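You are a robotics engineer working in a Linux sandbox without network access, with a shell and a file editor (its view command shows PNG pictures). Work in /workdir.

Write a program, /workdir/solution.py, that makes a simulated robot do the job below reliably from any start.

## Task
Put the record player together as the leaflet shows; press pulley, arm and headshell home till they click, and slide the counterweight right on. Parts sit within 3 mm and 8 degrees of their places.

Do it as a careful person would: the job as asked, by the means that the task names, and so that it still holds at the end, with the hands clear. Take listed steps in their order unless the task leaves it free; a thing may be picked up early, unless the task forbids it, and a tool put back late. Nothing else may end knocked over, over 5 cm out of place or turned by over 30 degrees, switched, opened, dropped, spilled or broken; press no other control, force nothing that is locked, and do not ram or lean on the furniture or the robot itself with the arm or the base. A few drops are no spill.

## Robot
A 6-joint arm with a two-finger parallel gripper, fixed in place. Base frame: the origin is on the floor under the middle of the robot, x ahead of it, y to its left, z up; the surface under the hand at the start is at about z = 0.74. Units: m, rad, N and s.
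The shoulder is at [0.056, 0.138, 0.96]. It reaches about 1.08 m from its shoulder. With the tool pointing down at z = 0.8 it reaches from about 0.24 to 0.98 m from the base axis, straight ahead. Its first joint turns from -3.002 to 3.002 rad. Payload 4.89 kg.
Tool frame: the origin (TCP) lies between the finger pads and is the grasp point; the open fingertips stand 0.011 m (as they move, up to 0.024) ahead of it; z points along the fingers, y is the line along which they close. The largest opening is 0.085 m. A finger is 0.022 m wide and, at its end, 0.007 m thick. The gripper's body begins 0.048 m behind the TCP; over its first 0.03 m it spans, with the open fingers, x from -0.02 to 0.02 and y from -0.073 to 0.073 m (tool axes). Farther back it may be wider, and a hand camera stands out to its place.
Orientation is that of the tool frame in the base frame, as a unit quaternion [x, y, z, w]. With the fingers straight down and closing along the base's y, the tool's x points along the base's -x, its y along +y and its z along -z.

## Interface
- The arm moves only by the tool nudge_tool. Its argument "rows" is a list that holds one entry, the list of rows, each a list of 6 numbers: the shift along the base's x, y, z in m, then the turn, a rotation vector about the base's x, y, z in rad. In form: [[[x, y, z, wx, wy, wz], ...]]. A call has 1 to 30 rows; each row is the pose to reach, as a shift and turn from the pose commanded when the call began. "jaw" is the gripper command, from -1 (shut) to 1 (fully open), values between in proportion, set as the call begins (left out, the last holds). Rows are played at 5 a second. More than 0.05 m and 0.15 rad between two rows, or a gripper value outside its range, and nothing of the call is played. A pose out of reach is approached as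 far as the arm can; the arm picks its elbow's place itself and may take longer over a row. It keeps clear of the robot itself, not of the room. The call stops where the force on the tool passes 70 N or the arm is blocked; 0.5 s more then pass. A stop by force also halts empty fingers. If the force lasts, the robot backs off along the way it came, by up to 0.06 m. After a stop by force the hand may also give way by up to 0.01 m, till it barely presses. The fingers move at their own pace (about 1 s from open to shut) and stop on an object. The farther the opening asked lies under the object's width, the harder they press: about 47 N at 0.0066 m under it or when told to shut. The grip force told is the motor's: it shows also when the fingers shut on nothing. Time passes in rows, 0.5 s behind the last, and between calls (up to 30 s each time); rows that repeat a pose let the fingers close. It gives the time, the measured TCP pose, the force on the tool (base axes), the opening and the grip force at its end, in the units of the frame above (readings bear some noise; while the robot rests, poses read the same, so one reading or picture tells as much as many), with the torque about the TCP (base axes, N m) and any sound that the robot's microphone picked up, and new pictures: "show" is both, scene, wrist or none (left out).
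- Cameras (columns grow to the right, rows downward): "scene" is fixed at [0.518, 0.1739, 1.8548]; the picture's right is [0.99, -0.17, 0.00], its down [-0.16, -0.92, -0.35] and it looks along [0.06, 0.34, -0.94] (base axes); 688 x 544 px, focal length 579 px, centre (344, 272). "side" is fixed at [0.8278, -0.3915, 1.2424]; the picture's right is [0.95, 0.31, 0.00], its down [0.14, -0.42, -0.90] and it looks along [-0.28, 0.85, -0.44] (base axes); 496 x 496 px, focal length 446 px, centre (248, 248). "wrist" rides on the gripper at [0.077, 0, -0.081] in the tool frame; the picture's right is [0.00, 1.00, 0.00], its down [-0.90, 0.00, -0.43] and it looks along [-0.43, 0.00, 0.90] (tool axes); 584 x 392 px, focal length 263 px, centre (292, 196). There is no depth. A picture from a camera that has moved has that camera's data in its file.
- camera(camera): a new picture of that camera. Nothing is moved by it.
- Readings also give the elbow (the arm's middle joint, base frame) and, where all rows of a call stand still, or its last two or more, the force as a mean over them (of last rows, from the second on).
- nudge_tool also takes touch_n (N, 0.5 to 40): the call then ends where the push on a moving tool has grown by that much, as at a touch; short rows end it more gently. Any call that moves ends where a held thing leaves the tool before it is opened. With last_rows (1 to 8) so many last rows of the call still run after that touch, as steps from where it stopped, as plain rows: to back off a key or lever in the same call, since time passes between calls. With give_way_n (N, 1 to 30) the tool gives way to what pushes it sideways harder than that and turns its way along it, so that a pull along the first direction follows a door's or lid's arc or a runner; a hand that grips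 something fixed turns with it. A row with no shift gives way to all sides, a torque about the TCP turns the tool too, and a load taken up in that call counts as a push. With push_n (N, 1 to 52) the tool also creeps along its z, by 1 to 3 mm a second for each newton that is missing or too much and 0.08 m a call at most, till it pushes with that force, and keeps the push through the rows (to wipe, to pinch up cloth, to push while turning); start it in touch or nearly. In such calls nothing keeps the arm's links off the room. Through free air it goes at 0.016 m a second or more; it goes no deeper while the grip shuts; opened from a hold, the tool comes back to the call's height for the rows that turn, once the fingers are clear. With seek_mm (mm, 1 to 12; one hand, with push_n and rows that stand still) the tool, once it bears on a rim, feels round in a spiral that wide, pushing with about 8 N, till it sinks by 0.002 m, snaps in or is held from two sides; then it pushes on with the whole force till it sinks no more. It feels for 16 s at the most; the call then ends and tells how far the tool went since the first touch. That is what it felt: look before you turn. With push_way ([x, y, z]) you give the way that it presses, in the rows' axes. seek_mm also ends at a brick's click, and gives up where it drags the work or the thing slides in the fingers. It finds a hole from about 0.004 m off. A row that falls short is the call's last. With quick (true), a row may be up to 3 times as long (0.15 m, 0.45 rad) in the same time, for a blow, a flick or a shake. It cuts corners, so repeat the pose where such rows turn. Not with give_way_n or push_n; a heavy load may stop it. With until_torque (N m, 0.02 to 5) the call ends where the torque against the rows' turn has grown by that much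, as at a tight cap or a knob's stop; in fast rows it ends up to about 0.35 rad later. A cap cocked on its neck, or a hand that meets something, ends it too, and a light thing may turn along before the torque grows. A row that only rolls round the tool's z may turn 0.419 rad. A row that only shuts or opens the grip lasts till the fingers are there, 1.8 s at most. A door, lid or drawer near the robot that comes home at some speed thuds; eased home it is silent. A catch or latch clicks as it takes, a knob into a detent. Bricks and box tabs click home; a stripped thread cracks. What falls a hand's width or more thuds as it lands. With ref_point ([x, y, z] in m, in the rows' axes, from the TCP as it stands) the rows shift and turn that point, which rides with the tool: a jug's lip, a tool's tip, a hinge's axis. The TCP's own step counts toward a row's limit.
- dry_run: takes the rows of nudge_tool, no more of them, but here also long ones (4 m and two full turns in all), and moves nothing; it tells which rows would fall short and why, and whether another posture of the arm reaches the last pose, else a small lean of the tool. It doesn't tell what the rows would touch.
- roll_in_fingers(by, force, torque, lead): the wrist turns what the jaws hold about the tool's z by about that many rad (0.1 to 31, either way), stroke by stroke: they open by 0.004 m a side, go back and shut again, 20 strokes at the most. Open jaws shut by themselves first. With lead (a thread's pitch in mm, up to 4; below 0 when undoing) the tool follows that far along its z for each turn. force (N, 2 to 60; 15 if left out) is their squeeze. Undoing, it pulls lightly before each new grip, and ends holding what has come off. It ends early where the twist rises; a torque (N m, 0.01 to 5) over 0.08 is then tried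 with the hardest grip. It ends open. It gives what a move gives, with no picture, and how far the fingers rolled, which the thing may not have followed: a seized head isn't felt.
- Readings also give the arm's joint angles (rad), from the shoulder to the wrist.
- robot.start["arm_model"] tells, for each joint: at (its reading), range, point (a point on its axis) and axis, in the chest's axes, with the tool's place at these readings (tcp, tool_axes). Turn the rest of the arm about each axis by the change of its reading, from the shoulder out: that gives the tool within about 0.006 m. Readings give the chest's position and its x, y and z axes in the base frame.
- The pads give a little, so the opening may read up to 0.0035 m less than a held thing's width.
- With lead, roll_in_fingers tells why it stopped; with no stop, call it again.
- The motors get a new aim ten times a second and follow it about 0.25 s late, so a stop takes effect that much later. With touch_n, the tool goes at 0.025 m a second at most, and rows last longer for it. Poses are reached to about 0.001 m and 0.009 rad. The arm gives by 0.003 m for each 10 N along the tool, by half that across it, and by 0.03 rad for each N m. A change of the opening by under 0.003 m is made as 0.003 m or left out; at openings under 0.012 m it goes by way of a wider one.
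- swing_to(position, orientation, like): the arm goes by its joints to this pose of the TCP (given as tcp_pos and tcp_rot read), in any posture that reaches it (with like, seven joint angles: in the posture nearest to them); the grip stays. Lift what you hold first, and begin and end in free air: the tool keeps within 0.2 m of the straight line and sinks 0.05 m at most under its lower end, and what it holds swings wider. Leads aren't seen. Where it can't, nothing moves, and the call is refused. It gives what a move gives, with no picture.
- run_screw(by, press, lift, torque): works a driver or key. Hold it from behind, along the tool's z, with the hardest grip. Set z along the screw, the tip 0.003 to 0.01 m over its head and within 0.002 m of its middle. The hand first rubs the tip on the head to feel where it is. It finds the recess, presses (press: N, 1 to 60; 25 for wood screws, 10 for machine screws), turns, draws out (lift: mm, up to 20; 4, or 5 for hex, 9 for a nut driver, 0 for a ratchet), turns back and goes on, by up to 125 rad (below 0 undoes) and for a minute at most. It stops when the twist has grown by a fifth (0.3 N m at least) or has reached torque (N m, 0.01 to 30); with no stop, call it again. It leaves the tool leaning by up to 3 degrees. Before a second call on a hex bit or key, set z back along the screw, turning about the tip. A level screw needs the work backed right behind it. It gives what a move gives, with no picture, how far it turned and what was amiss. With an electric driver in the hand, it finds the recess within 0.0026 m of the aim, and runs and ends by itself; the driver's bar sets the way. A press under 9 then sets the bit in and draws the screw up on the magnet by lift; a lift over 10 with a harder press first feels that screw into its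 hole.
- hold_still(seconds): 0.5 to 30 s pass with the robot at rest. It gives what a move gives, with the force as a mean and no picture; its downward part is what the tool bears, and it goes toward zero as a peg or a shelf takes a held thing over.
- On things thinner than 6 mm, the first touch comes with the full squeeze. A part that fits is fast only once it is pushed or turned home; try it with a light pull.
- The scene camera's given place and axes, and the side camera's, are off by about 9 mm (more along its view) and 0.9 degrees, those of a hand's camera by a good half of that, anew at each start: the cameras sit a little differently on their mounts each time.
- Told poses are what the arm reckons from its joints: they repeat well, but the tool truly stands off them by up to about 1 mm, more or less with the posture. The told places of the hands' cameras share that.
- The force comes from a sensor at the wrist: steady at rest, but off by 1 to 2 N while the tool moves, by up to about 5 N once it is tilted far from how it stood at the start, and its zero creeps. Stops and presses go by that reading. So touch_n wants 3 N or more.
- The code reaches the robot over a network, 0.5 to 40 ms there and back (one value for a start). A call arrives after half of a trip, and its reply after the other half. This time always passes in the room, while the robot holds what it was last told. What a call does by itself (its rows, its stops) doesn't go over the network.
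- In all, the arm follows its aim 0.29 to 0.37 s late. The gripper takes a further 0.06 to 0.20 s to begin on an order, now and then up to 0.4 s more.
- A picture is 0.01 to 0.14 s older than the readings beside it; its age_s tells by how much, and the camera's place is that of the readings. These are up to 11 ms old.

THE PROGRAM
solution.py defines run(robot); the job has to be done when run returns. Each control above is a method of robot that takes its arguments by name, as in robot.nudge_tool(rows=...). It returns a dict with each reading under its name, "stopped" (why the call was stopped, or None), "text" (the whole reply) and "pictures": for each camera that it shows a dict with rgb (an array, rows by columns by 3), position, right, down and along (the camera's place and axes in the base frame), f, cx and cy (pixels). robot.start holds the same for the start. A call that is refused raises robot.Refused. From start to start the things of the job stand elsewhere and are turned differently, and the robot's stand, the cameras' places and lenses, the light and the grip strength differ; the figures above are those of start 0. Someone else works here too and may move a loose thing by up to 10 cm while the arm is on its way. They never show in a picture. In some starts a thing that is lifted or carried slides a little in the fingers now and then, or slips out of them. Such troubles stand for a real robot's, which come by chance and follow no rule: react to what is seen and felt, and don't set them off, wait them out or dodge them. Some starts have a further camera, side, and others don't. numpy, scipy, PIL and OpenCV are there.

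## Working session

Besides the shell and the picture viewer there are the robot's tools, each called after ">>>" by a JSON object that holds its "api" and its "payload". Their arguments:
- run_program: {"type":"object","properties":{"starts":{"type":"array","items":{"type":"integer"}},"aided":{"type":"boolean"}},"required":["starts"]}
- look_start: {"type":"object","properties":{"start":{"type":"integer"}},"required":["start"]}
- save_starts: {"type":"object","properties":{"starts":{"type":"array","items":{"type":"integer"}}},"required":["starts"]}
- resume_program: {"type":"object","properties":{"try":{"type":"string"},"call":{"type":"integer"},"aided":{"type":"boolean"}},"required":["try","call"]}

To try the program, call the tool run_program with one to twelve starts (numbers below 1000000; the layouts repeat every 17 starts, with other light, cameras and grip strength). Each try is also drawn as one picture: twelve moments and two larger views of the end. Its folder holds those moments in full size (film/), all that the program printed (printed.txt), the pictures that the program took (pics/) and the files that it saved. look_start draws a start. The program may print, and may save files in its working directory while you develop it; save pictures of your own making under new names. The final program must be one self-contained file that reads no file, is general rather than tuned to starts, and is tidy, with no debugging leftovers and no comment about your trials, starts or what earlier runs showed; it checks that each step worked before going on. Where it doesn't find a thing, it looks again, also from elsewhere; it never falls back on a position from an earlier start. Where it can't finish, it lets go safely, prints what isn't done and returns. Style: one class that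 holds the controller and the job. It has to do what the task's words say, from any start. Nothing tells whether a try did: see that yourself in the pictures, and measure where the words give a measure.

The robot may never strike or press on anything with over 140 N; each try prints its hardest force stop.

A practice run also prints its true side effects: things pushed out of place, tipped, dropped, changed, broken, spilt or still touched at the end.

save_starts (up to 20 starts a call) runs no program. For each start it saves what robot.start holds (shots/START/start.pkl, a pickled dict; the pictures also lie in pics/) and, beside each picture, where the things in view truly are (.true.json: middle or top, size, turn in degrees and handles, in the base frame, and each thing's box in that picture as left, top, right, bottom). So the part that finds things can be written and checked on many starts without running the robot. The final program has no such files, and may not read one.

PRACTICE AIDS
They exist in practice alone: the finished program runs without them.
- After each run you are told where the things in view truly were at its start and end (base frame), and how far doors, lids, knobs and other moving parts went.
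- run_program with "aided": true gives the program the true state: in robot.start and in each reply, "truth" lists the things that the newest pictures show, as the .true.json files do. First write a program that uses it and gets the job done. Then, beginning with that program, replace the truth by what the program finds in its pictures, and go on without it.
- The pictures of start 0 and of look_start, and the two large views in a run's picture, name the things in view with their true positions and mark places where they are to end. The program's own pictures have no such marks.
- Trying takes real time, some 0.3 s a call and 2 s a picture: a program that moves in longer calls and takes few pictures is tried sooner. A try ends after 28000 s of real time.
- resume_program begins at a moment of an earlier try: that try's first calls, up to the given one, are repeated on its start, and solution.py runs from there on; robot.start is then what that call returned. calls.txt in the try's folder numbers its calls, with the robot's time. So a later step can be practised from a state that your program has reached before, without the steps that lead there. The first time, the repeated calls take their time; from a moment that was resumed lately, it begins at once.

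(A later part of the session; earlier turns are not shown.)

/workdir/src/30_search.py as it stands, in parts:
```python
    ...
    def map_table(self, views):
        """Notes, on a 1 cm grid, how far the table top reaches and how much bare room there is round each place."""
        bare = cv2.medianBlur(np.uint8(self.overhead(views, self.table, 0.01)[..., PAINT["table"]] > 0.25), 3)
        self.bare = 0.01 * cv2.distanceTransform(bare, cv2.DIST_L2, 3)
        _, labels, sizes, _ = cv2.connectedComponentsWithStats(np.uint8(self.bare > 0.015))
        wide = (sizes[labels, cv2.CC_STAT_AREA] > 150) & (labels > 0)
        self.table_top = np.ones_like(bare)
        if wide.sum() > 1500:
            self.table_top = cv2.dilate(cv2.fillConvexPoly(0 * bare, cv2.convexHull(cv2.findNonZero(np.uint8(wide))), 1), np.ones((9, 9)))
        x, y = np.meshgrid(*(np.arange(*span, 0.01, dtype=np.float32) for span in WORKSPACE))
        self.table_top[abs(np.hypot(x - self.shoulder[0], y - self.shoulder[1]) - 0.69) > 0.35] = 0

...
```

```bash
cd /workdir; cat src/60_job.py; cat dev/tail.py; cat dev/br.sh; cat build.py
```

```text
    # ------------------------------------------------------------------ handling

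    def pick(self, name, plan):
        """Takes the part by the planned grip, after a last look, and lifts it clear."""
        self.set_jaws(plan.opening)
        grasp = plan.take @ plan.grip
        views = self.look_as_held(grasp, apply(grasp, self.fingertip(plan.width) * Z), (0.03, -0.03))
        pose = self.refine(name, plan.take, views, [0.002, 0.002, 0.0005, 0.002, 0.002, 0.03])
        if self.likeness(name, pose, views)[0] < LIKENESS - 0.1 or np.linalg.norm(twist_between(plan.take, pose)[:3]) > 4 * MM:
            raise Setback(f"the {name} is not where it was")
        self.poses[name], plan.take, grasp = pose, pose, pose @ plan.grip
        above = self.in_free_air(grasp @ shift(0, 0, -0.035), 0.004)
        self.shunned.append(grasp)
        self.travel(above)
        if self.creep(grasp, 7, 3 * MM) > 2.5 * MM:
            self.move(above)
            raise Setback(f"the fingers met something on their way to the {name}")
        grip = inv(pose) @ self.tool
        self.set_jaws(0, rows=2)
        if not -4 * MM < self.width - plan.width < 2.5 * MM:
            self.set_jaws(plan.opening)
            self.move(above)
            raise Setback(f"the fingers did not close on the {name} as they should")
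        self.shunned.pop()
        self.clicked.discard(name)
        self.held, self.held_width, self.grip = name, self.width, grip @ shift(0, (inv(grip) @ plan.grip)[1, 3], 0)
        self.move(self.within_reach(shift(0.025 * Z) @ self.tool))

    def see_in_hand(self, views):
        """Measures how the held part sits in the fingers, where it may have slid, swung or, if it is a rod, rolled."""
        name, fronts = self.held, self.hand(self.width)[:-2]
        for box in fronts:
            box.low[0] = box.high[0] if box.high[2] > -0.03 else box.low[0]
        views = [SimpleNamespace(**{**vars(view), "told": inv(view.tool) @ view.told, "free": self.uncovered(view, fronts, 3)})
                 for view in views]
        pads, middle = shift(0, 0, self.fingertip(self.width) - 4 * MM), shift(self.models[name].middle)
        roll = 0.05 if self.held_width < THIN else 0.003
        first = pose = self.refine(name, inv(self.grip), views, [0.0006, 0.0004, 0.0003, roll, 0.01, 0.004], (3, 2, 1.5, 1.5), pads)
        likeness = self.likeness(name, pose, views)[0]
        shifts, ranked = np.mgrid[-9:10, 0:1, -6:16].reshape(3, -1).T * MM, []
        for swing in np.arange(-36, 37, 4) * DEG:
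            swung = pads @ turn(swing * Y) @ inv(pads) @ pose
            scores = self.likeness(name, swung, views, shifts) - 4 * np.linalg.norm(shifts, axis=1) - 0.1 * abs(swing)
            ranked.append((scores.max(), shift(shifts[scores.argmax()]) @ swung))
        for _, guess in sorted(ranked, key=lambda entry: -entry[0])[:3]:
            guess = self.refine(name, guess, views, [0.001, 0.0004, 0.001, roll, 0.04, 0.004], (2.5, 2, 1.5, 1.5), pads)
            change = twist_between(first @ middle, guess @ middle)
            merit = self.likeness(name, guess, views)[0] - 0.06 - 15 * np.linalg.norm(change[:3]) - 0.2 * abs(change[4])
            if merit > likeness:
                pose, likeness = guess, merit
        self.grip = inv(pose)
        return likeness

    def see_base(self, name, views):
        """Measures anew where the plinth or the arm stands, with the held part in the way; returns how well it fits."""
        was, held = self.poses[name], inv(self.grip)
        doubt = [0.0003, 0.0003, 0.00015, 0.0002, 0.0002, 0.004] if name == "plinth" else [0.0006, 0.0006, 0.0006, 0.005, 0.001, 0.01]
        for view in views:
            view.free &= ~self.silhouette(self.held, view.tool @ held, view)
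        self.place_base(name, self.refine(name, was, views, doubt, (4, 3, 2, 1.5, 1.5), was @ shift(SEATS[self.held].pose[:3, 3])))
        return self.agreement(name, self.poses[name], views)

    def silhouette(self, name, pose, view):
        height, width = view.free.shape
        pixels = np.mgrid[1:height:3, 1:width:3][::-1].transpose(1, 2, 0)
        eye = apply(inv(pose), self.camera_pose(view)[:3, 3])
        met = self.cast(name, eye, self.rays(view, pixels).reshape(-1, 3) @ pose[:3, :3])[1].reshape(pixels.shape[:2]) >= 0
        return cv2.resize(cv2.dilate(np.uint8(met), np.ones((3, 3))), (width, height), interpolation=cv2.INTER_NEAREST) > 0

    def place_base(self, name, pose):
        """Notes a thing's new pose, and that of the parts that ride on it."""
        change = pose @ inv(self.poses.get(name, pose))
        for other in self.done:
            if name in ("plinth", SEATS[other].on) and other in self.poses:
                self.poses[other] = change @ self.poses[other]
        self.poses[name] = pose

    def let_go(self, opening):
        """Opens the fingers and draws them back."""
        self.poses[self.held], self.held = self.tool @ inv(self.grip), None
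        self.set_jaws(opening)
        self.move(self.within_reach(self.tool @ shift(0, 0, -0.045)))

    def put_down(self, pose, opening):
        """Lowers the held part until it rests at about this pose, and leaves it."""
        self.travel(self.in_free_air(shift(0.018 * Z) @ pose @ self.grip, 0.008))
        self.see_in_hand([self.picture()])
        self.creep(shift(-5 * MM * Z) @ pose @ self.grip, 4, 1.5 * MM)
        self.let_go(opening)

    def put_in(self, name, plan):
        """Brings the held part to its seat, feels it in and lets go."""
        spec = SEATS[name]
        relative = inv(self.poses[spec.on]) @ shift(spec.short * self.way_in(name)) @ plan.leave
        self.brought.add(name)
        for _ in range(3):
            end = self.poses[spec.on] @ relative @ self.grip
            mouth = self.seat_pose(name)[:3, 3] - spec.mouth * self.way_in(name)
            views = self.look_as_held(end, mouth, (0.045, -0.045, 0))
            self.see_in_hand(views)
            if self.see_base(spec.on, views) < 0.28:
                break
            way, end = self.way_in(name), self.poses[spec.on] @ relative @ self.grip
            nearly = (shift(-(spec.short + 2 * MM) * way) @ end)[None]
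            if not self.effort(nearly, self.width) < np.inf or self.clearance(nearly, self.hand_points(plan.width), (name,)) < -MM:
                raise Setback(f"the {name} has slid too far in the fingers")
            self.travel(shift(-(spec.entry + 5 * MM) * way) @ end)
            self.fitting = name
            if (self.peck_in if self.held_width < THIN else self.feel_in)(spec, end, way):
                self.let_go(plan.release)
                return
            self.move(shift(((end - self.tool)[:3, 3] @ way - spec.entry - 8 * MM) * way) @ self.tool)
        self.doubted.add(spec.on)
        self.shunned.append(end)
        raise Setback(f"the {name} does not go in")

    def feel_in(self, spec, end, way):
        """Slides the held part in toward the tool pose end; returns whether it got far enough."""
        def short():
            return (end - self.tool)[:3, 3] @ way

        self.move(shift(-(spec.entry + 5 * MM) * way) @ end)
        self.creep(shift(4 * MM * way) @ end, 6, 1.5 * MM)
        if short() > spec.entry + 4.5 * MM:
            return False
        if short() > max(spec.entry - 3 * MM, spec.short):
            self.push(way, 10, 3, seek_mm=3)
        elif short() > spec.short + 1.2 * MM:
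            self.push(way, 12, 15)
        if spec.clicks and spec.on == "arm":
            for force in (9, 13, 17, 21):
                if self.held not in self.clicked and -2 * MM < short() < 4 * MM:
                    self.push(way, force)
        self.ease_off(way)
        astray = np.linalg.norm(np.cross((end - self.tool)[:3, 3], way)) > 4.5 * MM
        return self.held in self.clicked or (short() < spec.short + 2.5 * MM and not astray)

    def peck_in(self, spec, end, way):
        """Like feel_in, for a weak grip: it tries places in widening rings, with light touches and no rubbing."""
        rim, aim, ahead = spec.entry + 3 * MM, end, heading(end[:3, :3] @ GAZE)
        for radius, count in ((0, 1), (1.2 * MM, 6), (2.4 * MM, 12)):
            for angle in sorted(np.arange(count) * 2 * np.pi / count, key=lambda angle: abs(np.sin(angle))):
                last, aim = aim, shift(apply(turn((ahead + angle) * Z), radius * X)) @ end
                self.move(*(shift(-(rim + 2 * MM) * way) @ tool for tool in (last, aim)))
                rim = spec.entry - 5 * MM + self.creep(shift(-(spec.entry - 5 * MM) * way) @ aim, 3.5, 0.4 * MM)
                if rim < spec.entry - 3.5 * MM:
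                    self.creep(shift(-spec.short * way) @ aim, 3.5, 0.5 * MM)
                    return True
        return False

    def press(self, name):
        """Presses the part down with the shut fingertips until it clicks."""
        top = apply(self.poses[name], self.models[name].skin[:, 2].max() * Z)
        self.set_jaws(0)
        tools = np.array([shift(top) @ turn(yaw * DEG * Z) @ DOWN @ shift(0, 0, -self.fingertip(0)) for yaw in range(0, 360, 15)])
        tool = tools[np.argmin(self.effort(tools, 0) - 20 * self.clearance(tools, self.hand_points(0), (name,)))]
        self.travel(shift(0.012 * Z) @ tool)
        self.fitting, self.presses = name, self.presses + 1
        self.creep(shift(-8 * MM * Z) @ tool, 5)
        for force in (15, 28, 40, 52):
            if name not in self.clicked:
                self.push(-Z, force)
        self.ease_off(-Z)
        self.move(shift(0.03 * Z) @ tool)

    def misfit(self, name, pose):
        """How far the pose is from the part's seat: along the way in, across it, and in angle."""
        goal, way = self.seat_pose(name), self.way_in(name)
        offset = goal[:3, 3] - pose[:3, 3]
        if name in ROUND:
            angle = angle_between(pose[:3, 2], goal[:3, 2])
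            angle = min(angle, np.pi - angle) if name == "counterweight" else angle
        else:
            angle = min(np.linalg.norm(twist_between(pose, alike)[3:]) for alike in self.alikes(name, goal))
        return offset @ way, np.linalg.norm(np.cross(offset, way)), angle

    def is_home(self, name):
        along, across, angle = self.misfit(name, self.poses[name])
        if name in self.clicked:
            return np.hypot(along, across) < 3.5 * MM and angle < 6 * DEG
        return -2.5 * MM < along < 1.8 * MM and across < 2.2 * MM and angle < 5 * DEG and (self.presses > 1 or not SEATS[name].clicks)

    def is_ready_to_press(self, name):
        """Whether the part stands on its shaft or in its hole, and the arm's tube in line with the fork."""
        spec, (along, across, angle) = SEATS[name], self.misfit(name, self.poses[name])
        in_line = name != "arm" or abs(apply(inv(self.seat_pose(name)) @ self.poses[name], -0.1 * Y)[0]) < 2 * MM
        return (spec.clicks and spec.on == "plinth" and self.presses < 2 and in_line
                and -2.5 * MM < along < spec.entry - 2 * MM and across < 2.2 * MM and angle < 6 * DEG)

    # ------------------------------------------------------------------ the job

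    def clear_doubts(self):
        """Looks again for whatever may have been moved."""
        for name in [name for name in SOLIDS if name in self.doubted]:
            try:
                self.find(name)
            except Impasse as impasse:
                print(f"Going on, though {impasse}.")
        self.doubted.clear()

    def advance(self, name):
        """Looks at the part and does the next thing that it needs; returns whether it is home."""
        self.clear_doubts()
        self.find(name)
        if name in self.brought and not self.is_home(name) and not self.is_ready_to_press(name):
            self.doubted.add(SEATS[name].on)
        self.clear_doubts()
        if self.is_home(name):
            return True
        if self.is_ready_to_press(name):
            self.press(name)
            return False
        plan, in_seat = self.next_move(name)
        self.pick(name, plan)
        self.presses = 0
        try:
            if in_seat:
                self.put_in(name, plan)
            else:
                self.put_down(plan.leave, plan.release)
        except Setback:
            if self.held:
                self.relax()
                self.put_down(plan.take, plan.opening)
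            raise
        return False

    def relax(self):
        """Gets the hand off whatever it bears on, and a little higher."""
        if np.linalg.norm(self.force) > 12:
            self.ease_off(-unit(self.force))
        outward = (self.tool[:3, 3] - self.shoulder) * [1, 1, 0]
        cramped = np.linalg.norm(outward) < 0.45 and self.tool[2, 3] > self.table + 0.12
        self.follow([self.within_reach(shift(0.02 * Z + 0.04 * cramped * unit(outward)) @ self.tool)])

    def set_aside(self):
        """Lowers whatever is still held onto a bare place, or failing that right where it is, and lets go."""
        if self.held:
            pose = self.tool @ inv(self.grip)
            try:
                for spot in self.free_spots(self.held)[:1]:
                    there = self.rested(self.held, shift(spot - apply(pose, self.models[self.held].middle)) @ pose)
                    self.put_down(there, min(self.held_width + 0.016, OPEN))
            except Setback as setback:
                print(f"No bare place was reached: {setback}.")
        if self.held:
            self.creep(shift((self.table - self.tool[2, 3]) * Z) @ self.tool, 4, 4 * MM)
            self.let_go(min(self.held_width + 0.016, OPEN))

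    def install(self, name):
        """Works on one part until it is home or the tries are used up; returns whether it is home."""
        self.presses, self.shunned, tries = 0, [], 16
        while tries > 0:
            self.fitting, tries = None, tries - 1
            try:
                if self.advance(name):
                    return True
            except Setback as setback:
                print(f"Setback with the {name}: {setback}.")
                tries -= 5 * isinstance(setback, Impasse)
                self.relax()
                self.set_aside()
        return False

    def assemble(self):
        """Does the job, looks it over, and leaves the hand clear."""
        try:
            self.take_stock()
            for name in SEATS:
                if not self.install(name):
                    break
                self.done.append(name)
            else:
                self.done = [name for name in SEATS if name not in ("weight", "arm", "counterweight") or self.install(name)]
        except Setback as setback:
            print(f"Stopping: {setback}.")
        try:
            self.set_aside()
            self.travel(self.within_reach(shift(0.45, 0.1, 1.1) @ DOWN))
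        except Setback as setback:
            print(f"The hand is not parked: {setback}.")
        missing = [name for name in SEATS if name not in self.done]
        print(f"Not in place: {', '.join(missing)}." if missing else "The record player is assembled.")


# ---- dev instrumentation
import pickle, time, os, sys, json
np.set_printoptions(precision=1, suppress=True, linewidth=170)
TN={'plinth':'walnut plinth','tray':'parts board','pulley':'motor pulley','idler':'idler wheel','hub':'spindle hub','platter':'spoked platter','mat':'cork mat','weight':'spindle weight','arm':'pickup arm','counterweight':'counterweight','headshell':'headshell','leaflet':'record player leaflet'}
class Wrap:
    def __init__(s,r): s.r=r; s.n=0; s.start=r.start; s.Refused=r.Refused; s.truth={}; s.log=open('log.txt','w'); s.t=0; s.T={}; s.N={}
    def __getattr__(s,k):
        f=getattr(s.r,k)
        def g(**a):
            s.n+=1; t0=time.time(); d=f(**a); s.T[k]=s.T.get(k,0)+time.time()-t0; s.N[k]=s.N.get(k,0)+1; s.t=d.get('time') or s.t
            for x in d.get('truth') or []: s.truth[x['name']]=x
            if k!='camera':
                extra=[l for l in d['text'].split('\n') if not re.fullmatch('stops so far: [^|]*',l) and not l.startswith(('time','tcp_','force:','moment','grip_w','finger_f','joint','elbow','chest','truth','mean '))]
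                o={q:w for q,w in a.items() if q not in('rows','push_way')}
                extra=[e.replace('the force on the tool changed by as much as was asked; the commanded pose now lies on the row\'s line, as far along as the tool got','touch') for e in extra]
                if 'jaw' in o or 'touch_n' in o and len(extra)<2 and all(e.endswith('touch') for e in extra): o={}; extra=[e for e in extra if not e.endswith('touch')]
                if o or extra: s.log.write('  #%d t%.0f %s n%d p%s F%s w%.1f %s\n'%(s.n,s.t,o,len(a.get('rows',[[]])[0]),np.array(d['tcp_pos'])*1e3,np.array(d['force']),d['grip_width']*1e3,' | '.join(extra)[:330])); s.log.flush()
            return d
        return g
def tw(a,b): return twist_between(a,b)*[1e3,1e3,1e3,57.3,57.3,57.3]
KEEP=('mount','calibrated','grey','table','table_top','bare','poses','done','held','grip','clicked','presses','brought','dropped','doubted')
class Dev(Assembler):
    def L(s,*a): s.robot.log.write('#%d t%.0f '%(s.robot.n,s.robot.t)+' '.join(str(x) for x in a)+'\n'); s.robot.log.flush()
    def save(s,tag,views,items):
        pickle.dump(dict(views=[{k:(np.uint8(w) if k=='image' else w) for k,w in vars(v).items() if k not in('paints','edges')} for v in views],items=items,mount=s.mount,grey=s.grey,poses=dict(s.poses),table=s.table,truth=dict(s.robot.truth),grip=s.grip),open('d_%03d_%s.pk'%(s.robot.n,tag),'wb'))
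    def terr(s,n,P):
        t=s.robot.truth.get(TN[n])
        return '' if t is None else 'truth d%s tilt %s'%((apply(P,s.models[n].middle)-t['centre'])*1e3,t['tilt'])
    def herr(s,tool,g):
        t=s.robot.truth.get(TN[s.held])
        if t is None: return ''
        f=lambda g:(apply(tool@inv(g),s.models[s.held].middle)-t['centre'])@tool[:3,:3]*1e3
        return 'tool-frame err was%s now%s tilt %s est %.0f'%(f(g),f(s.grip),t['tilt'],np.arccos(np.clip((tool@inv(s.grip))[2,2],-1,1))/DEG)
    def look_from(s,tools):
        s.views=super().look_from(tools); return s.views
    def survey(s,lap):
        r=super().survey(lap); s.L('survey',lap); s.save('survey',r,[]); return r
    def spot(s,n,views,least):
        r=super().spot(n,views,least)
        if not r: s.L('spot none',n)
        return r
    def take_stock(s):
        if RESUME:
            vars(s).update(pickle.load(open(RESUME,'rb'))); s.skip=list(s.done)
            if not isinstance(s.clicked,set): s.clicked={'pulley','arm'}&set(s.done)
            return
        super().take_stock(); s.L('stock',tw(np.eye(4),s.mount),round(s.table,4),s.doubted)
    def inspect(s,n,place):
        P,l,W=super().inspect(n,place); s.L('inspect',n,'%.2f'%l,apply(P,s.models[n].middle)*1e3,'up',P[2,:3].round(2).tolist(),s.terr(n,P),*(['misfit',np.array(s.misfit(n,P))*[1e3,1e3,57.3]] if n in SEATS and SEATS[n].on in s.poses and s.misfit(n,P)[1]<.02 else [])); s.save('insp_'+n,W,[(n,P)]); return P,l,W
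    def next_move(s,n):
        t0=time.time(); p,i=super().next_move(n)
        s.L('plan',n,'grip',(inv(p.grip)[:3,3]*1e3).round(),'cost %.1f slants %d %d w%.0f o%.0f r%.0f seat %d %.0fs'%(p.cost,*[np.arccos(np.clip(-(x@p.grip)[2,2],-1,1))/DEG for x in(p.take,p.leave)],p.width*1e3,p.opening*1e3,p.release*1e3,i,time.time()-t0)); return p,i
    def pick(s,n,p):
        try: super().pick(n,p)
        finally: s.L('pick',n,tw(p.take,s.poses[n]),'l %.2f'%s.likeness(n,s.poses[n],s.views)[0],'w %.1f'%(s.width*1e3)); s.save('pick_'+n,s.views,[(n,s.poses[n])])
    def see_in_hand(s,views):
        g=s.grip; l=super().see_in_hand(views); s.L('inhand','%.2f'%l,tw(inv(g),inv(s.grip)),s.herr(views[-1].tool,g)); s.save('hand_'+s.held,views[-1:],[(s.held,views[-1].tool@inv(s.grip))]); return l
    def see_base(s,n,views):
        P=s.poses[n]; l=super().see_base(n,views); s.L('base',n,'%.2f'%l,tw(P,s.poses[n])); s.save('base_'+n,views,[(n,s.poses[n])]); return l
    def clear_doubts(s):
        if s.doubted: s.L('DOUBT',s.doubted)
        super().clear_doubts()
    def creep(s,*a,**k):
        r=super().creep(*a,**k); s.L('creep short %.1f'%(r*1e3),s.force); return r
    def install(s,n):
        if RESUME and n in s.skip: s.skip.remove(n); s.done.remove(n); return True
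        return super().install(n)
    def advance(s,n):
        pickle.dump({k:getattr(s,k) for k in KEEP},open('state_%03d_%s.pk'%(s.robot.n,n),'wb'))
        try: return super().advance(n)
        except Setback as e: s.L('SETBACK',e); raise
def run(robot):
    t0=time.time(); d=Dev(Wrap(robot))
    try: d.assemble()
    finally: d.L('END',d.done,'real %.0f'%(time.time()-t0),{k:(d.robot.N[k],round(x)) for k,x in d.robot.T.items()})
#!/bin/bash
# brief log: only the unusual lines
for d in /workdir/runs/$1*; do echo "== $d"; python3 - $d <<'P'
import sys,re
L=open(sys.argv[1]+'/log.txt').read().split('\n')
for l in L:
    keep=any(k in l for k in('SETBACK','END','seek','spot none','stopped','Traceback','thud')) or 'survey' in l and not l.startswith('#25 ')
    m=re.search(r'inspect (\w+) (\S+)',l)
    if m and float(m[2])<.6: keep=True
    m=re.search(r'plan \w+ cost (\S+)',l)
    if m and float(m[1])>1.2: keep=True
    m=re.search(r'inhand (\S+) \[(.*?)\]',l)
    if m and (float(m[1])<.45 or max(abs(float(x)) for x in m[2].split())>1.6): keep=True
    m=re.search(r'base \w+ (\S+) \[(.*?)\]',l)
    if m and (float(m[1])<.45 or max(abs(float(x)) for x in m[2].split())>1.2): keep=True
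    m=re.search(r'misfit \[(.*?)\]',l)
    if m and any(abs(float(x))>t for x,t in zip(m[1].split(),(1.3,1.3,2.5))): keep=True
    if keep: print(re.sub(r' +',' ',l)[:260])
print('snaps',sum('snap' in l for l in L))
P
done
import glob,sys
s=open('/workdir/src/00_head.py').read().rstrip()+"\n\n\nclass Assembler:\n"+"\n\n".join(open(f).read().rstrip() for f in sorted(glob.glob('/workdir/src/[1-8]*.py')))+"\n"
if len(sys.argv)>1:
    s+=open('/workdir/dev/tail.py').read()+"\nRESUME=%r\n"%(sys.argv[2] if len(sys.argv)>2 else None)
else: s+='\n\ndef run(robot):\n    Assembler(robot).assemble()\n'
open('/workdir/solution.py','w').write(s); compile(s,'solution.py','exec')
```

```bash
cd /workdir; python3 - <<'E'
import sys; sys.path.insert(0,'dev')
from ed import *
print(open('dev/ed.py').read())
E
sed -i 's/- 0.69) > 0.35\] = 0/- 0.72) > 0.38] = 0/' src/30_search.py; sed -n 218,241p src/30_search.py; python3 build.py dev; python3 -m pyflakes solution.py 2>&1 | head; nproc; free -m
```

```text
import re
def sub(f,a,b,cnt=1):
    s=open('/workdir/src/'+f).read(); assert a in s,(f,a); open('/workdir/src/'+f,'w').write(s.replace(a,b) if cnt==0 else s.replace(a,b,cnt))
def fn(f,name,new):
    """replace a whole method"""
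    s=open('/workdir/src/'+f).read(); m=re.search(r'(    @staticmethod\n)?    def '+name+r'\(.*?(?=\n\n    (def |@|# --)|\Z)',s,re.S); assert m,name
    open('/workdir/src/'+f,'w').write(s[:m.start()]+new.strip('\n')+s[m.end():]+('' if m.end()<len(s) else '\n'))

        circle, evidence = np.c_[np.cos(around), np.sin(around), 0 * around], 0.0
        for view, (height, side) in itertools.product(views, ((0, -1), (0.014, 1))):
            facing = side * unit(apply(inv(pose), self.camera_pose(view)[:3, 3]) - height * Z)[2]
            pixels = self.project(view, apply(pose, np.vstack([1.3 * MM * circle, 4.7 * MM * circle]) + height * Z))
            if facing > 0.35 and self.usable(view, pixels).all():
                shades = cv2.remap(view.image[..., 1], np.float32(pixels[None]), None, cv2.INTER_LINEAR)[0]
                evidence += facing * side * (min(1, np.percentile(shades[:12], 25) / np.median(shades[12:])) - 0.72)
        return evidence

    def settled(self, name, pose, likeness, views):
        """The fit made level and laid on its support, if the pictures allow that."""
        model = self.models[name]
        centred, up = pose @ shift(model.middle), pose[2, :3]
        own = np.eye(3)[abs(up).argmax()] * np.sign(up[abs(up).argmax()])
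        if name in ROUND and abs(up[2]) < 0.7:
            own = unit(up * [1, 1, 0])
        if angle_between(up, own) > 3 * DEG + 4 * MM / model.size or (name == "arm" and not own[2]):
            return pose, likeness
        level = aligned(centred, own, Z) @ shift(-model.middle)
        lying = self.rested(name, level)
        rests = abs(lying[2, 3] - level[2, 3]) < 2 * MM
        level = self.refine(name, lying if rests else level, views, [0.002, 0.002, 5e-5 if rests else 0.002, 1e-4, 1e-4, 0.1], (2, 1.5, 1.5))
        level_likeness = self.likeness(name, level, views)[0]
        return (level, level_likeness) if level_likeness > likeness - 0.05 else (pose, likeness)
python3.13: No module named pyflakes
2
               total        used        free      shared  buff/cache   available
Mem:            3984         267        3802          13          77        3716
Swap:              0           0           0
```

>>> {"api": "run_program", "payload": {"starts": [37,38,39,44,45], "aided": true}}

```text
start 37: the program ran to its end; ended at 719 s after 384 calls; force stops 0; side effects: none; picture: runs/013_start37/film.png
truly, at the start (base frame, m): walnut plinth middle [0.584, -0.01, 0.793], turned 6.0 degrees; spoked platter middle [0.643, 0.294, 0.775], turned -84.0 degrees; cork mat middle [0.858, 0.318, 0.771], turned -84.0 degrees; spindle hub middle [0.842, -0.388, 0.767], turned 158.0 degrees; idler wheel middle [0.591, -0.286, 0.763], turned -97.0 degrees; spindle weight middle [0.716, -0.202, 0.757], turned 44.0 degrees; counterweight middle [0.736, -0.378, 0.766], turned -97.0 degrees; motor pulley middle [0.536, -0.25, 0.757], turned 7.0 degrees; pickup arm middle [0.663, -0.46, 0.758], turned -87.0 degrees; headshell middle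 [0.579, -0.367, 0.759], turned -97.0 degrees; parts board middle [0.637, -0.367, 0.762], turned -97.0 degrees
truly, at the end (base frame, m): walnut plinth middle [0.584, -0.01, 0.793], turned 6.0 degrees; spoked platter middle [0.544, -0.014, 0.819], turned -174.0 degrees; cork mat middle [0.544, -0.014, 0.825], turned -174.0 degrees; spindle hub middle [0.544, -0.014, 0.813], turned 164.0 degrees; idler wheel middle [0.512, 0.013, 0.806], turned -97.0 degrees; spindle weight middle [0.544, -0.014, 0.844], turned 55.0 degrees; counterweight middle [0.683, 0.089, 0.844], turned 5.0 degrees; motor pulley middle [0.491, 0.03, 0.805], turned 44.0 degrees; pickup arm middle [0.689, 0.019, 0.834], turned 5.0 degrees; headshell middle [0.706, -0.09, 0.841], turned 5.0 degrees
The record player is assembled.

start 38: the program ran to its end; ended at 1205 s after 605 calls; force stops 0; side effects: none; picture: runs/013_start38/film.png
truly, at the start (base frame, m): walnut plinth middle [0.589, -0.085, 0.793], turned -164.0 degrees; spoked platter middle [0.548, 0.2, 0.775], turned -82.0 degrees; cork mat middle [0.762, 0.23, 0.771], turned -82.0 degrees; spindle hub middle [0.707, -0.378, 0.777], turned -103.0 degrees; idler wheel middle [0.628, -0.352, 0.763], turned -87.0 degrees; spindle weight middle [0.808, -0.317, 0.767], turned -101.0 degrees; counterweight middle [0.786, -0.42, 0.766], turned -87.0 degrees; motor pulley middle [0.346, -0.296, 0.747], turned -156.0 degrees; pickup arm middle [0.791, -0.561, 0.754], turned -19.0 degrees; headshell middle [0.63, -0.434, 0.759], turned -87.0 degrees; parts board middle [0.687, -0.425, 0.762], turned -87.0 degrees
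truly, at the end (base frame, m): walnut plinth middle [0.589, -0.085, 0.793], turned -164.0 degrees; spoked platter middle [0.627, -0.075, 0.819], turned -164.0 degrees; cork mat middle [0.627, -0.075, 0.825], turned -164.0 degrees; spindle hub middle [0.627, -0.075, 0.813], turned -37.0 degrees; idler wheel middle [0.664, -0.094, 0.806], turned -80.0 degrees; spindle weight middle [0.627, -0.075, 0.844], turned -91.0 degrees; counterweight middle [0.51, -0.2, 0.844], turned -164.0 degrees; motor pulley middle [0.688, -0.108, 0.805], turned 71.0 degrees; pickup arm middle [0.491, -0.133, 0.834], turned -164.0 degrees; headshell middle [0.453, -0.029, 0.841], turned -164.0 degrees; peg stand middle [0.655, 0.215, 0.76], turned -82.0 degrees
Setback with the pulley: the pulley slipped out of the fingers.
Setback with the arm: the fingers met something on their way to the arm.
Setback with the arm: the fingers met something on their way to the arm.
Going on, though the plinth is not to be seen.
The record player is assembled.

start 39: the program ran to its end; ended at 405 s after 148 calls; force stops 0; side effects: none; picture: runs/013_start39/film.png
truly, at the start (base frame, m): walnut plinth middle [0.43, 0.436, 0.793], turned -121.0 degrees; spoked platter middle [0.115, 0.648, 0.775], turned -43.0 degrees; cork mat middle [0.263, 0.805, 0.771], turned -43.0 degrees; spindle hub middle [0.724, 0.326, 0.777], turned 138.0 degrees; idler wheel middle [0.623, 0.28, 0.763], turned -55.0 degrees; spindle weight middle [0.688, 0.522, 0.757], turned -87.0 degrees; counterweight middle [0.794, 0.307, 0.766], turned -55.0 degrees; motor pulley middle [0.549, 0.306, 0.747], turned -75.0 degrees; pickup arm middle [0.809, 0.176, 0.754], turned -31.0 degrees;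 headshell middle [0.668, 0.212, 0.759], turned -55.0 degrees
truly, at the end (base frame, m): walnut plinth middle [0.43, 0.436, 0.793], turned -121.0 degrees; spoked platter middle [0.115, 0.648, 0.775], turned -43.0 degrees; cork mat middle [0.263, 0.805, 0.771], turned -43.0 degrees; spindle hub middle [0.724, 0.326, 0.777], turned 138.0 degrees; idler wheel middle [0.623, 0.28, 0.763], turned -55.0 degrees; spindle weight middle [0.688, 0.522, 0.757], turned -87.0 degrees; counterweight middle [0.794, 0.307, 0.766], turned -55.0 degrees; motor pulley middle [0.472, 0.467, 0.793], turned -59.0 degrees; pickup arm middle [0.809, 0.176, 0.754], turned -31.0 degrees; headshell middle [0.668, 0.212, 0.759], turned -55.0 degrees
Setback with the pulley: the pulley slipped out of the fingers.
Setback with the pulley: there is no way to grip the pulley.
Setback with the pulley: there is no way to grip the pulley.
Setback with the pulley: there is no way to grip the pulley.
Not in place: pulley, idler, hub, platter, mat, weight, arm, counterweight, headshell.

start 44: the program ran to its end; ended at 1463 s after 789 calls; force stops 0; side effects: none; picture: runs/013_start44/film.png
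truly, at the start (base frame, m): walnut plinth middle [0.463, 0.424, 0.793], turned -132.0 degrees; spoked platter middle [0.218, 0.606, 0.775], turned -29.0 degrees; cork mat middle [0.321, 0.796, 0.771], turned -29.0 degrees; spindle hub middle [0.641, 0.058, 0.777], turned -169.0 degrees; idler wheel middle [0.595, 0.184, 0.763], turned -35.0 degrees; spindle weight middle [0.729, 0.492, 0.757], turned 57.0 degrees; counterweight middle [0.746, 0.268, 0.766], turned -35.0 degrees; motor pulley middle [0.512, 0.158, 0.747], turned 55.0 degrees; pickup arm middle [0.774, 0.232, 0.76], turned 55.0 degrees; headshell middle [0.661, 0.136, 0.759], turned -35.0 degrees; parts board middle [0.688, 0.186, 0.762], turned -35.0 degrees
truly, at the end (base frame, m): walnut plinth middle [0.461, 0.424, 0.793], turned -133.0 degrees; spoked platter middle [0.488, 0.453, 0.819], turned -133.0 degrees; cork mat middle [0.488, 0.453, 0.825], turned -133.0 degrees; spindle hub middle [0.488, 0.453, 0.813], turned -144.0 degrees; idler wheel middle [0.53, 0.455, 0.806], turned -43.0 degrees; spindle weight middle [0.488, 0.453, 0.844], turned 68.0 degrees; counterweight middle [0.451, 0.285, 0.844], turned -133.0 degrees; motor pulley middle [0.557, 0.456, 0.805], turned -165.0 degrees; pickup arm middle [0.4, 0.333, 0.834], turned -133.0 degrees; headshell middle [0.315, 0.404, 0.841], turned -133.0 degrees; parts board middle [0.688, 0.186, 0.762], turned -35.0 degrees
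Setback with the platter: the platter slipped out of the fingers.
Setback with the platter: the platter does not go in.
Setback with the platter: the platter does not go in.
Setback with the platter: the platter does not go in.
Setback with the arm: the arm slipped out of the fingers.
The record player is assembled.

start 45: the program ran to its end; ended at 833 s after 447 calls; force stops 0; side effects: none; picture: runs/013_start45/film.png
truly, at the start (base frame, m): walnut plinth middle [0.626, -0.136, 0.793], turned 7.0 degrees; spoked platter middle [0.523, 0.255, 0.775], turned -101.0 degrees; cork mat middle [0.735, 0.213, 0.771], turned -101.0 degrees; spindle hub middle [0.432, -0.306, 0.767], turned -179.0 degrees; idler wheel middle [0.614, -0.368, 0.763], turned -92.0 degrees; spindle weight middle [0.723, -0.385, 0.767], turned -106.0 degrees; counterweight middle [0.766, -0.447, 0.766], turned -92.0 degrees; motor pulley middle [0.482, -0.31, 0.747], turned 21.0 degrees; pickup arm middle [0.721, -0.624, 0.754], turned -48.0 degrees; headshell middle [0.609, -0.449, 0.759], turned -92.0 degrees
truly, at the end (base frame, m): walnut plinth middle [0.626, -0.136, 0.793], turned 7.0 degrees; spoked platter middle [0.586, -0.141, 0.819], turned -173.0 degrees; cork mat middle [0.586, -0.141, 0.825], turned -173.0 degrees; spindle hub middle [0.586, -0.141, 0.813], turned -142.0 degrees; idler wheel middle [0.553, -0.116, 0.806], turned -83.0 degrees; spindle weight middle [0.586, -0.141, 0.844], turned -87.0 degrees; counterweight middle [0.721, -0.035, 0.844], turned 8.0 degrees; motor pulley middle [0.531, -0.099, 0.805], turned 43.0 degrees; pickup arm middle [0.731, -0.105, 0.834], turned 8.0 degrees; headshell middle [0.752, -0.213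, 0.841], turned 8.0 degrees; peg stand middle [0.635, 0.235, 0.76], turned -105.0 degrees
Setback with the platter: the platter slipped out of the fingers.
Setback with the platter: the platter slipped out of the fingers.
The record player is assembled.
```

```bash
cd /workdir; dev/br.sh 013
```

```text
== /workdir/runs/013_start37
#26 t52 survey 0
#40 t94 spot none headshell
#265 t510 inhand 0.92 [-1. -0.1 1.1 1.1 -2.1 -0.3] tool-frame err was[ 1.7 1.1 -2.7] now[ 0.4 0.6 -0.3] tilt 4 est 2
 #358 t679 {'touch_n': 6} n13 p[699.6 -92.5 862.5] F[ 1. -1. 0.1] w17.3 heard: snap | stopped in row 13: touch
#384 t719 END ['pulley', 'idler', 'hub', 'platter', 'mat', 'weight', 'arm', 'counterweight', 'headshell'] real 867 {'nudge_tool': (269, 561), 'camera': (115, 51)}
snaps 3
== /workdir/runs/013_start38
#26 t52 survey 0
#41 t96 spot none headshell
 #63 t164 {} n21 p[ 347.1 -295.9 883.2] F[ 0.3 0.4 -0.7] w0.0 stopped in row 4: the held thing left the tool; the commanded pose is now the measured one
#64 t166 SETBACK the pulley slipped out of the fingers
#72 t176 inspect pulley 0.11 [ 368.5 -277.5 746.8] up [-1.0, 0.0, -0.0] truth d[-12.5 -2.5 -0.2] tilt 180
#177 t371 inhand 0.79 [-1.7 0.5 -3.1 -0. -1.5 0. ] tool-frame err was[0.1 0.3 5.6] now[-1.5 0.8 2.5] tilt 1 est 2
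 #181 t381 {'push_n': 10, 'seek_mm': 3} n3 p[664.9 -94.5 817.2] F[-0.3 -0.4 2.1] w39.7 the tool went since the first touch: [0.0005, -0.0005, -0.0086] | stopped in row 3: it sank and bears again, or is held from two sides; the commanded pose is now the measure
#196 t401 inspect hub 0.11 [ 707.7 -356.8 769.5] up [-0.85, -0.02, -0.53] truth d[23.7 85.2 -2.5] tilt 45
#340 t655 SETBACK the fingers met something on their way to the arm
#356 t694 SETBACK the fingers met something on their way to the arm
#403 t799 base plinth 0.53 [ 1.9 -0.6 0.4 0. -0. 0. ]
#417 t830 inspect arm 0.89 [ 490.1 -131.7 836.3] up [-0.0, -0.0, 1.0] truth d[0.1 1.3 2.3] tilt 1 misfit [1.6 1.7 0.5]
#424 t839 inspect plinth 0.55 [589.2 -85.5 798.8] up [0.0, 0.0, 1.0] truth d[ 0.2 -0.5 5.8] tilt 0
#457 t914 survey 0
#479 t971 survey 1
#506 t1038 inspect arm 0.91 [ 490.4 -131.8 835.6] up [-0.0, -0.0, 1.0] truth d[0.4 1.2 1.6] tilt 1 misfit [0.9 1.4 0.4]
#541 t1097 base arm 0.69 [ 1.5 -0.4 -1.5 0.1 0. -0.5]
 #580 t1165 {'touch_n': 6} n13 p[459.9 -26.9 863. ] F[-0.9 0.5 -0.3] w17.3 heard: snap | stopped in row 13: touch
#594 t1187 inspect weight 0.79 [627.5 -74.1 844.4] up [0.0, -0.0, 1.0] truth d[0.5 0.9 0.4] tilt 0 misfit [0.2 2. 0. ]
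#605 t1205 END ['pulley', 'idler', 'hub', 'platter', 'mat', 'weight', 'arm', 'counterweight', 'headshell'] real 1261 {'nudge_tool': (409, 792), 'camera': (194, 100), 'hold_still': (2, 3)}
snaps 3
== /workdir/runs/013_start39
#38 t81 spot none headshell
 #86 t219 {} n8 p[517.4 441.6 889.7] F[-0.5 1.5 -0.3] w0.0 stopped in row 7: the held thing left the tool; the commanded pose is now the measured one
#87 t221 SETBACK the pulley slipped out of the fingers
#95 t232 inspect pulley 0.14 [527.2 466.3 793.3] up [-1.0, 0.0, 0.0] truth d[55.2 -0.7 0.3] tilt 90 misfit [-6.1 16.2 90.1]
#116 t269 SETBACK there is no way to grip the pulley
#131 t319 SETBACK there is no way to grip the pulley
#146 t370 SETBACK there is no way to grip the pulley
#148 t405 END [] real 654 {'nudge_tool': (90, 216), 'camera': (57, 30), 'hold_still': (1, 1)}
snaps 0
== /workdir/runs/013_start44
#24 t42 survey 0
#38 t90 spot none headshell
#38 t90 spot none pulley
#54 t157 inspect pulley 0.36 [-118.4 815. 746.9] up [-1.0, -0.0, 0.0] truth d[-630.4 657. -0.1] tilt 90
#60 t166 inspect pulley 0.20 [ 93.9 335.8 746.9] up [-1.0, 0.0, 0.0] truth d[-418.1 177.8 -0.1] tilt 90
#68 t179 inspect pulley 0.42 [-136.2 812.6 749.1] up [-1.0, 0.0, -0.0] truth d[-648.2 654.6 2.1] tilt 90
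#74 t186 inspect pulley 0.26 [ 69.9 1021.3 747. ] up [-0.0, 0.0, 1.0] truth d[-442.1 863.3 -0. ] tilt 90
#100 t231 survey 0
#107 t245 inspect pulley 0.52 [491.4 455.6 792. ] up [-0.0, -0.0, -1.0] truth d[-20.6 297.6 45. ] tilt 90
#113 t255 inspect pulley 0.20 [1106.4 126. 746.9] up [-1.0, -0.0, 0.0] truth d[594.4 -32. -0.1] tilt 90
#122 t274 inspect pulley 0.36 [-144. 824.8 746.9] up [-1.0, -0.0, 0.0] truth d[-656. 666.8 -0.1] tilt 90
#130 t290 inspect pulley 0.25 [1140.3 132. 743.8] up [-1.0, 0.0, 0.0] truth d[628.3 -26. -3.2] tilt 90
#154 t337 survey 1
 #288 t562 {} n22 p[225.1 605.8 915.8] F[0.1 0. 0.4] w14.0 stopped in row 5: the held thing left the tool; the commanded pose is now the measured one
#289 t564 SETBACK the platter slipped out of the fingers
#297 t576 inspect platter 0.58 [220.1 612.3 776.4] up [-0.0, -0.0, 1.0] truth d[ 1.1 1.3 -7.6] tilt 17
#319 t614 inhand 0.39 [ 0. -0.5 0.1 -0.2 0. 0. ] tool-frame err was[0.5 0.2 7.7] now[ 0.6 -0.3 7.8] tilt 12 est 0
#331 t634 inhand 0.40 [-0.2 0. 0.1 -0.1 -0.1 0.1] tool-frame err was[ 0.8 -0.8 7.3] now[ 0.5 -0.8 7.4] tilt 12 est 0
#343 t654 inhand 0.41 [-0. -0.2 0.2 -0.1 -0.1 -0. ] tool-frame err was[ 0.2 -0.8 7.6] now[ 0.1 -1. 7.8] tilt 12 est 0
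#353 t676 inhand 0.28 [-0. -0.2 -0.1 0. 0.1 0. ] tool-frame err was[ 0.4 -0.6 7.3] now[ 0.4 -0.9 7.1] tilt 12 est 0
#356 t682 SETBACK the platter does not go in
#369 t703 inspect platter 0.59 [215.5 610. 773.6] up [0.0, -0.0, 1.0] truth d[ 1.5 -0. -10.4] tilt 24
#390 t737 inhand 0.38 [ 0.1 -0.4 0.1 -0. -0.3 -0. ] tool-frame err was[ 0.5 0.4 10.5] now[ 0.7 0. 10.7] tilt 23 est 0
#390 t737 base plinth 0.37 [-0.2 -0.1 0. -0. 0. -0. ]
#402 t758 inhand 0.37 [ 0. -0.1 0.1 0. -0.1 -0. ] tool-frame err was[-0.1 0.1 10.1] now[-0.1 0. 10.1] tilt 23 est 0
#402 t758 base plinth 0.38 [-0.1 -0.1 0. 0. 0. -0. ]
#414 t778 inhand 0.39 [-0. -0.1 0.1 0.1 -0.1 -0.1] tool-frame err was[ 0.5 -0.3 9.6] now[ 0.5 -0.5 9.7] tilt 23 est 0
#414 t778 base plinth 0.40 [-0.1 -0. -0. -0. 0. -0.1]
#423 t796 inhand 0.23 [-0.2 -0.1 0. 0. 0. -0.1] tool-frame err was[ 0. -0.5 10.5] now[-0.2 -0.6 10.5] tilt 23 est 0
#426 t802 SETBACK the platter does not go in
#440 t824 inspect platter 0.57 [218.9 610.7 775.5] up [0.0, -0.0, 1.0] truth d[ 2.9 -0.3 -8.5] tilt 24
#461 t864 inhand 0.44 [-0.1 -0.4 -0.2 -0.1 -0.2 0. ] tool-frame err was[-0.6 -0.2 7.1] now[-0.7 -0.6 6.9] tilt 25 est 1
#461 t864 base plinth 0.25 [-0.3 0.3 -0.1 0. 0. -0.1]
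#465 t875 inhand 0.27 [ 0.1 -0.3 0.1 -0. 0.1 0. ] tool-frame err was[0.2 0.1 5.1] now[ 0.3 -0.2 5.2] tilt 27 est 0
#468 t880 SETBACK the platter does not go in
 #589 t1096 {} n22 p[750. 156.5 910.3] F[1.6 0.5 0.1] w0.0 stopped in row 5: the held thing left the tool; the commanded pose is now the measured one
#590 t1098 SETBACK the arm slipped out of the fingers
 #676 t1277 {'push_n': 10, 'seek_mm': 3} n3 p[450.4 284.7 860.8] F[ 5.9 -8.2 -1.1] w30.1 the tool went since the first touch: [-0.0052, -0.0003, -0.0003]
#686 t1291 inspect counterweight 0.68 [451. 285.9 843.2] up [-1.0, 0.03, 0.0] truth d[-0. 0.9 -0.8] tilt 90 misfit [-3.5 2.6 0.4]
#691 t1298 inspect arm 0.90 [399.9 333.5 833.8] up [-0.0, 0.0, 1.0] truth d[-0.1 0.5 -0.2] tilt 0 misfit [-0.9 3.9 1. ]
#698 t1308 inspect headshell 0.07 [672.5 116.5 757.6] up [-0.0, -0.0, -1.0] truth d[ 6.5 37.5 -1.4] tilt 90
 #731 t1374 {'touch_n': 6} n13 p[318.9 408.9 863.3] F[-0.1 0.4 -0.1] w17.1 heard: snap | stopped in row 13: touch
#744 t1393 inspect weight 0.80 [487.7 453.4 843.9] up [0.0, -0.0, 1.0] truth d[-0.3 0.4 -0.1] tilt 0 misfit [-0.4 2.2 0. ]
#789 t1463 END ['pulley', 'idler', 'hub', 'platter', 'mat', 'weight', 'arm', 'counterweight', 'headshell'] real 1494 {'nudge_tool': (533, 1063), 'camera': (254, 128), 'hold_still': (2, 2)}
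snaps 3
== /workdir/runs/013_start45
#26 t52 survey 0
#41 t97 spot none headshell
 #70 t177 {'push_n': 10, 'seek_mm': 3} n3 p[530.4 -99.1 824.1] F[0.4 0.2 1.3] w14.0 the tool went since the first touch: [-0.0005, -0.0005, -0.01] | stopped in row 3: it sank and bears again, or is held from two sides; the commanded pose is now the measured on
 #166 t329 {} n19 p[522. 253.9 915.8] F[ 0. -0.1 -0.4] w20.4 stopped in row 5: the held thing left the tool; the commanded pose is now the measured one
#167 t330 SETBACK the platter slipped out of the fingers
 #191 t371 {} n19 p[524.2 258.5 916.3] F[0. 0.6 0.2] w14.8 stopped in row 4: the held thing left the tool; the commanded pose is now the measured one
#192 t373 SETBACK the platter slipped out of the fingers
#308 t580 inhand 0.32 [-0.2 -0.8 -0. 0.5 -0.1 0. ] tool-frame err was[0.3 0.6 0.8] now[ 0.2 -0.2 0.8] tilt 92 est 91
 #419 t788 {'touch_n': 6} n13 p[ 745.6 -215.5 864. ] F[ 0. -0.7 0.1] w17.6 heard: snap | stopped in row 13: touch
#447 t833 END ['pulley', 'idler', 'hub', 'platter', 'mat', 'weight', 'arm', 'counterweight', 'headshell'] real 894 {'nudge_tool': (311, 597), 'camera': (133, 55), 'hold_still': (3, 4)}
snaps 3
```

```bash
cd /workdir; cat runs/013_start39/log.txt | cut -c1-250
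```

```text
#25 t44 survey 0
#38 t81 spot none headshell
#43 t121 inspect headshell 0.73 [668.4 212.8 759.5] up [-0.0, 0.0, 1.0] truth d[0.4 0.8 0.5] tilt 90
#43 t121 stock [-0.1 -2.3 -3.9 -0.3  0.3  0.1] 0.7413 set()
#48 t127 inspect pulley 0.75 [549.  307.3 748.4] up [-0.0, 0.0, -1.0] truth d[0.  1.3 1.4] tilt 180
#48 t127 plan pulley grip [-0.  0. 21.] cost 3.6 slants 60 30 w14 o30 r30 seat 0 29s
#56 t164 creep short 0.3 [-0.5 -2.7 -0.1]
#58 t167 pick pulley [0. 0. 0. 0. 0. 0.] l 0.79 w 13.9
#61 t175 inhand 0.53 [ 0.8  0.1  0.2 -0.   0.  -0. ] tool-frame err was[-1.5  0.  -0.7] now[-0.7  0.1 -0.5] tilt 90 est 90
#62 t179 creep short 2.2 [-0.3  2.   0.1]
#73 t193 inspect pulley 0.70 [605.7 -55.2 748.2] up [1.0, 0.0, 0.0] truth d[-0.3  0.8  1.2] tilt 90
#73 t193 plan pulley grip [-3.  0. 28.] cost 3.3 slants 59 30 w14 o30 r30 seat 1 2s
#80 t209 creep short -0.2 [-0.2 -2.1  0.6]
#82 t211 pick pulley [0. 0. 0. 0. 0. 0.] l 0.71 w 13.9
  #86 t219 {} n8 p[517.4 441.6 889.7] F[-0.5  1.5 -0.3] w0.0 stopped in row 7: the held thing left the tool; the commanded pose is now the measured one
  #87 t221 {'seconds': 1.0} n0 p[517.3 441.7 889.7] F[-0.4  1.6 -0.2] w0.0 
#87 t221 SETBACK the pulley slipped out of the fingers
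#95 t232 inspect pulley 0.14 [527.2 466.3 793.3] up [-1.0, 0.0, 0.0] truth d[55.2 -0.7  0.3] tilt 90 misfit [-6.1 16.2 90.1]
#111 t261 inspect pulley 0.63 [472.1 467.5 793.3] up [1.0, -0.0, 0.0] truth d[0.1 0.5 0.3] tilt 90
#111 t261 DOUBT {'plinth'}
#116 t269 inspect plinth 0.86 [429.4 436.  800.7] up [0.0, 0.0, 1.0] truth d[-0.6 -0.   7.7] tilt 0
#116 t269 SETBACK there is no way to grip the pulley
#126 t312 inspect pulley 0.61 [471.8 467.6 793.9] up [1.0, -0.0, 0.0] truth d[-0.2  0.6  0.9] tilt 90
#126 t312 DOUBT {'plinth'}
#131 t319 inspect plinth 0.87 [429.5 436.  800.5] up [0.0, 0.0, 1.0] truth d[-0.5  0.   7.5] tilt 0
#131 t319 SETBACK there is no way to grip the pulley
#141 t362 inspect pulley 0.61 [472.1 467.7 793.7] up [1.0, -0.01, 0.0] truth d[0.1 0.7 0.7] tilt 90
#141 t362 DOUBT {'plinth'}
#146 t370 inspect plinth 0.88 [429.3 435.8 800.5] up [0.0, 0.0, 1.0] truth d[-0.7 -0.2  7.5] tilt 0
#146 t370 SETBACK there is no way to grip the pulley
#148 t405 END [] real 654 {'nudge_tool': (90, 216), 'camera': (57, 30), 'hold_still': (1, 1)}
```

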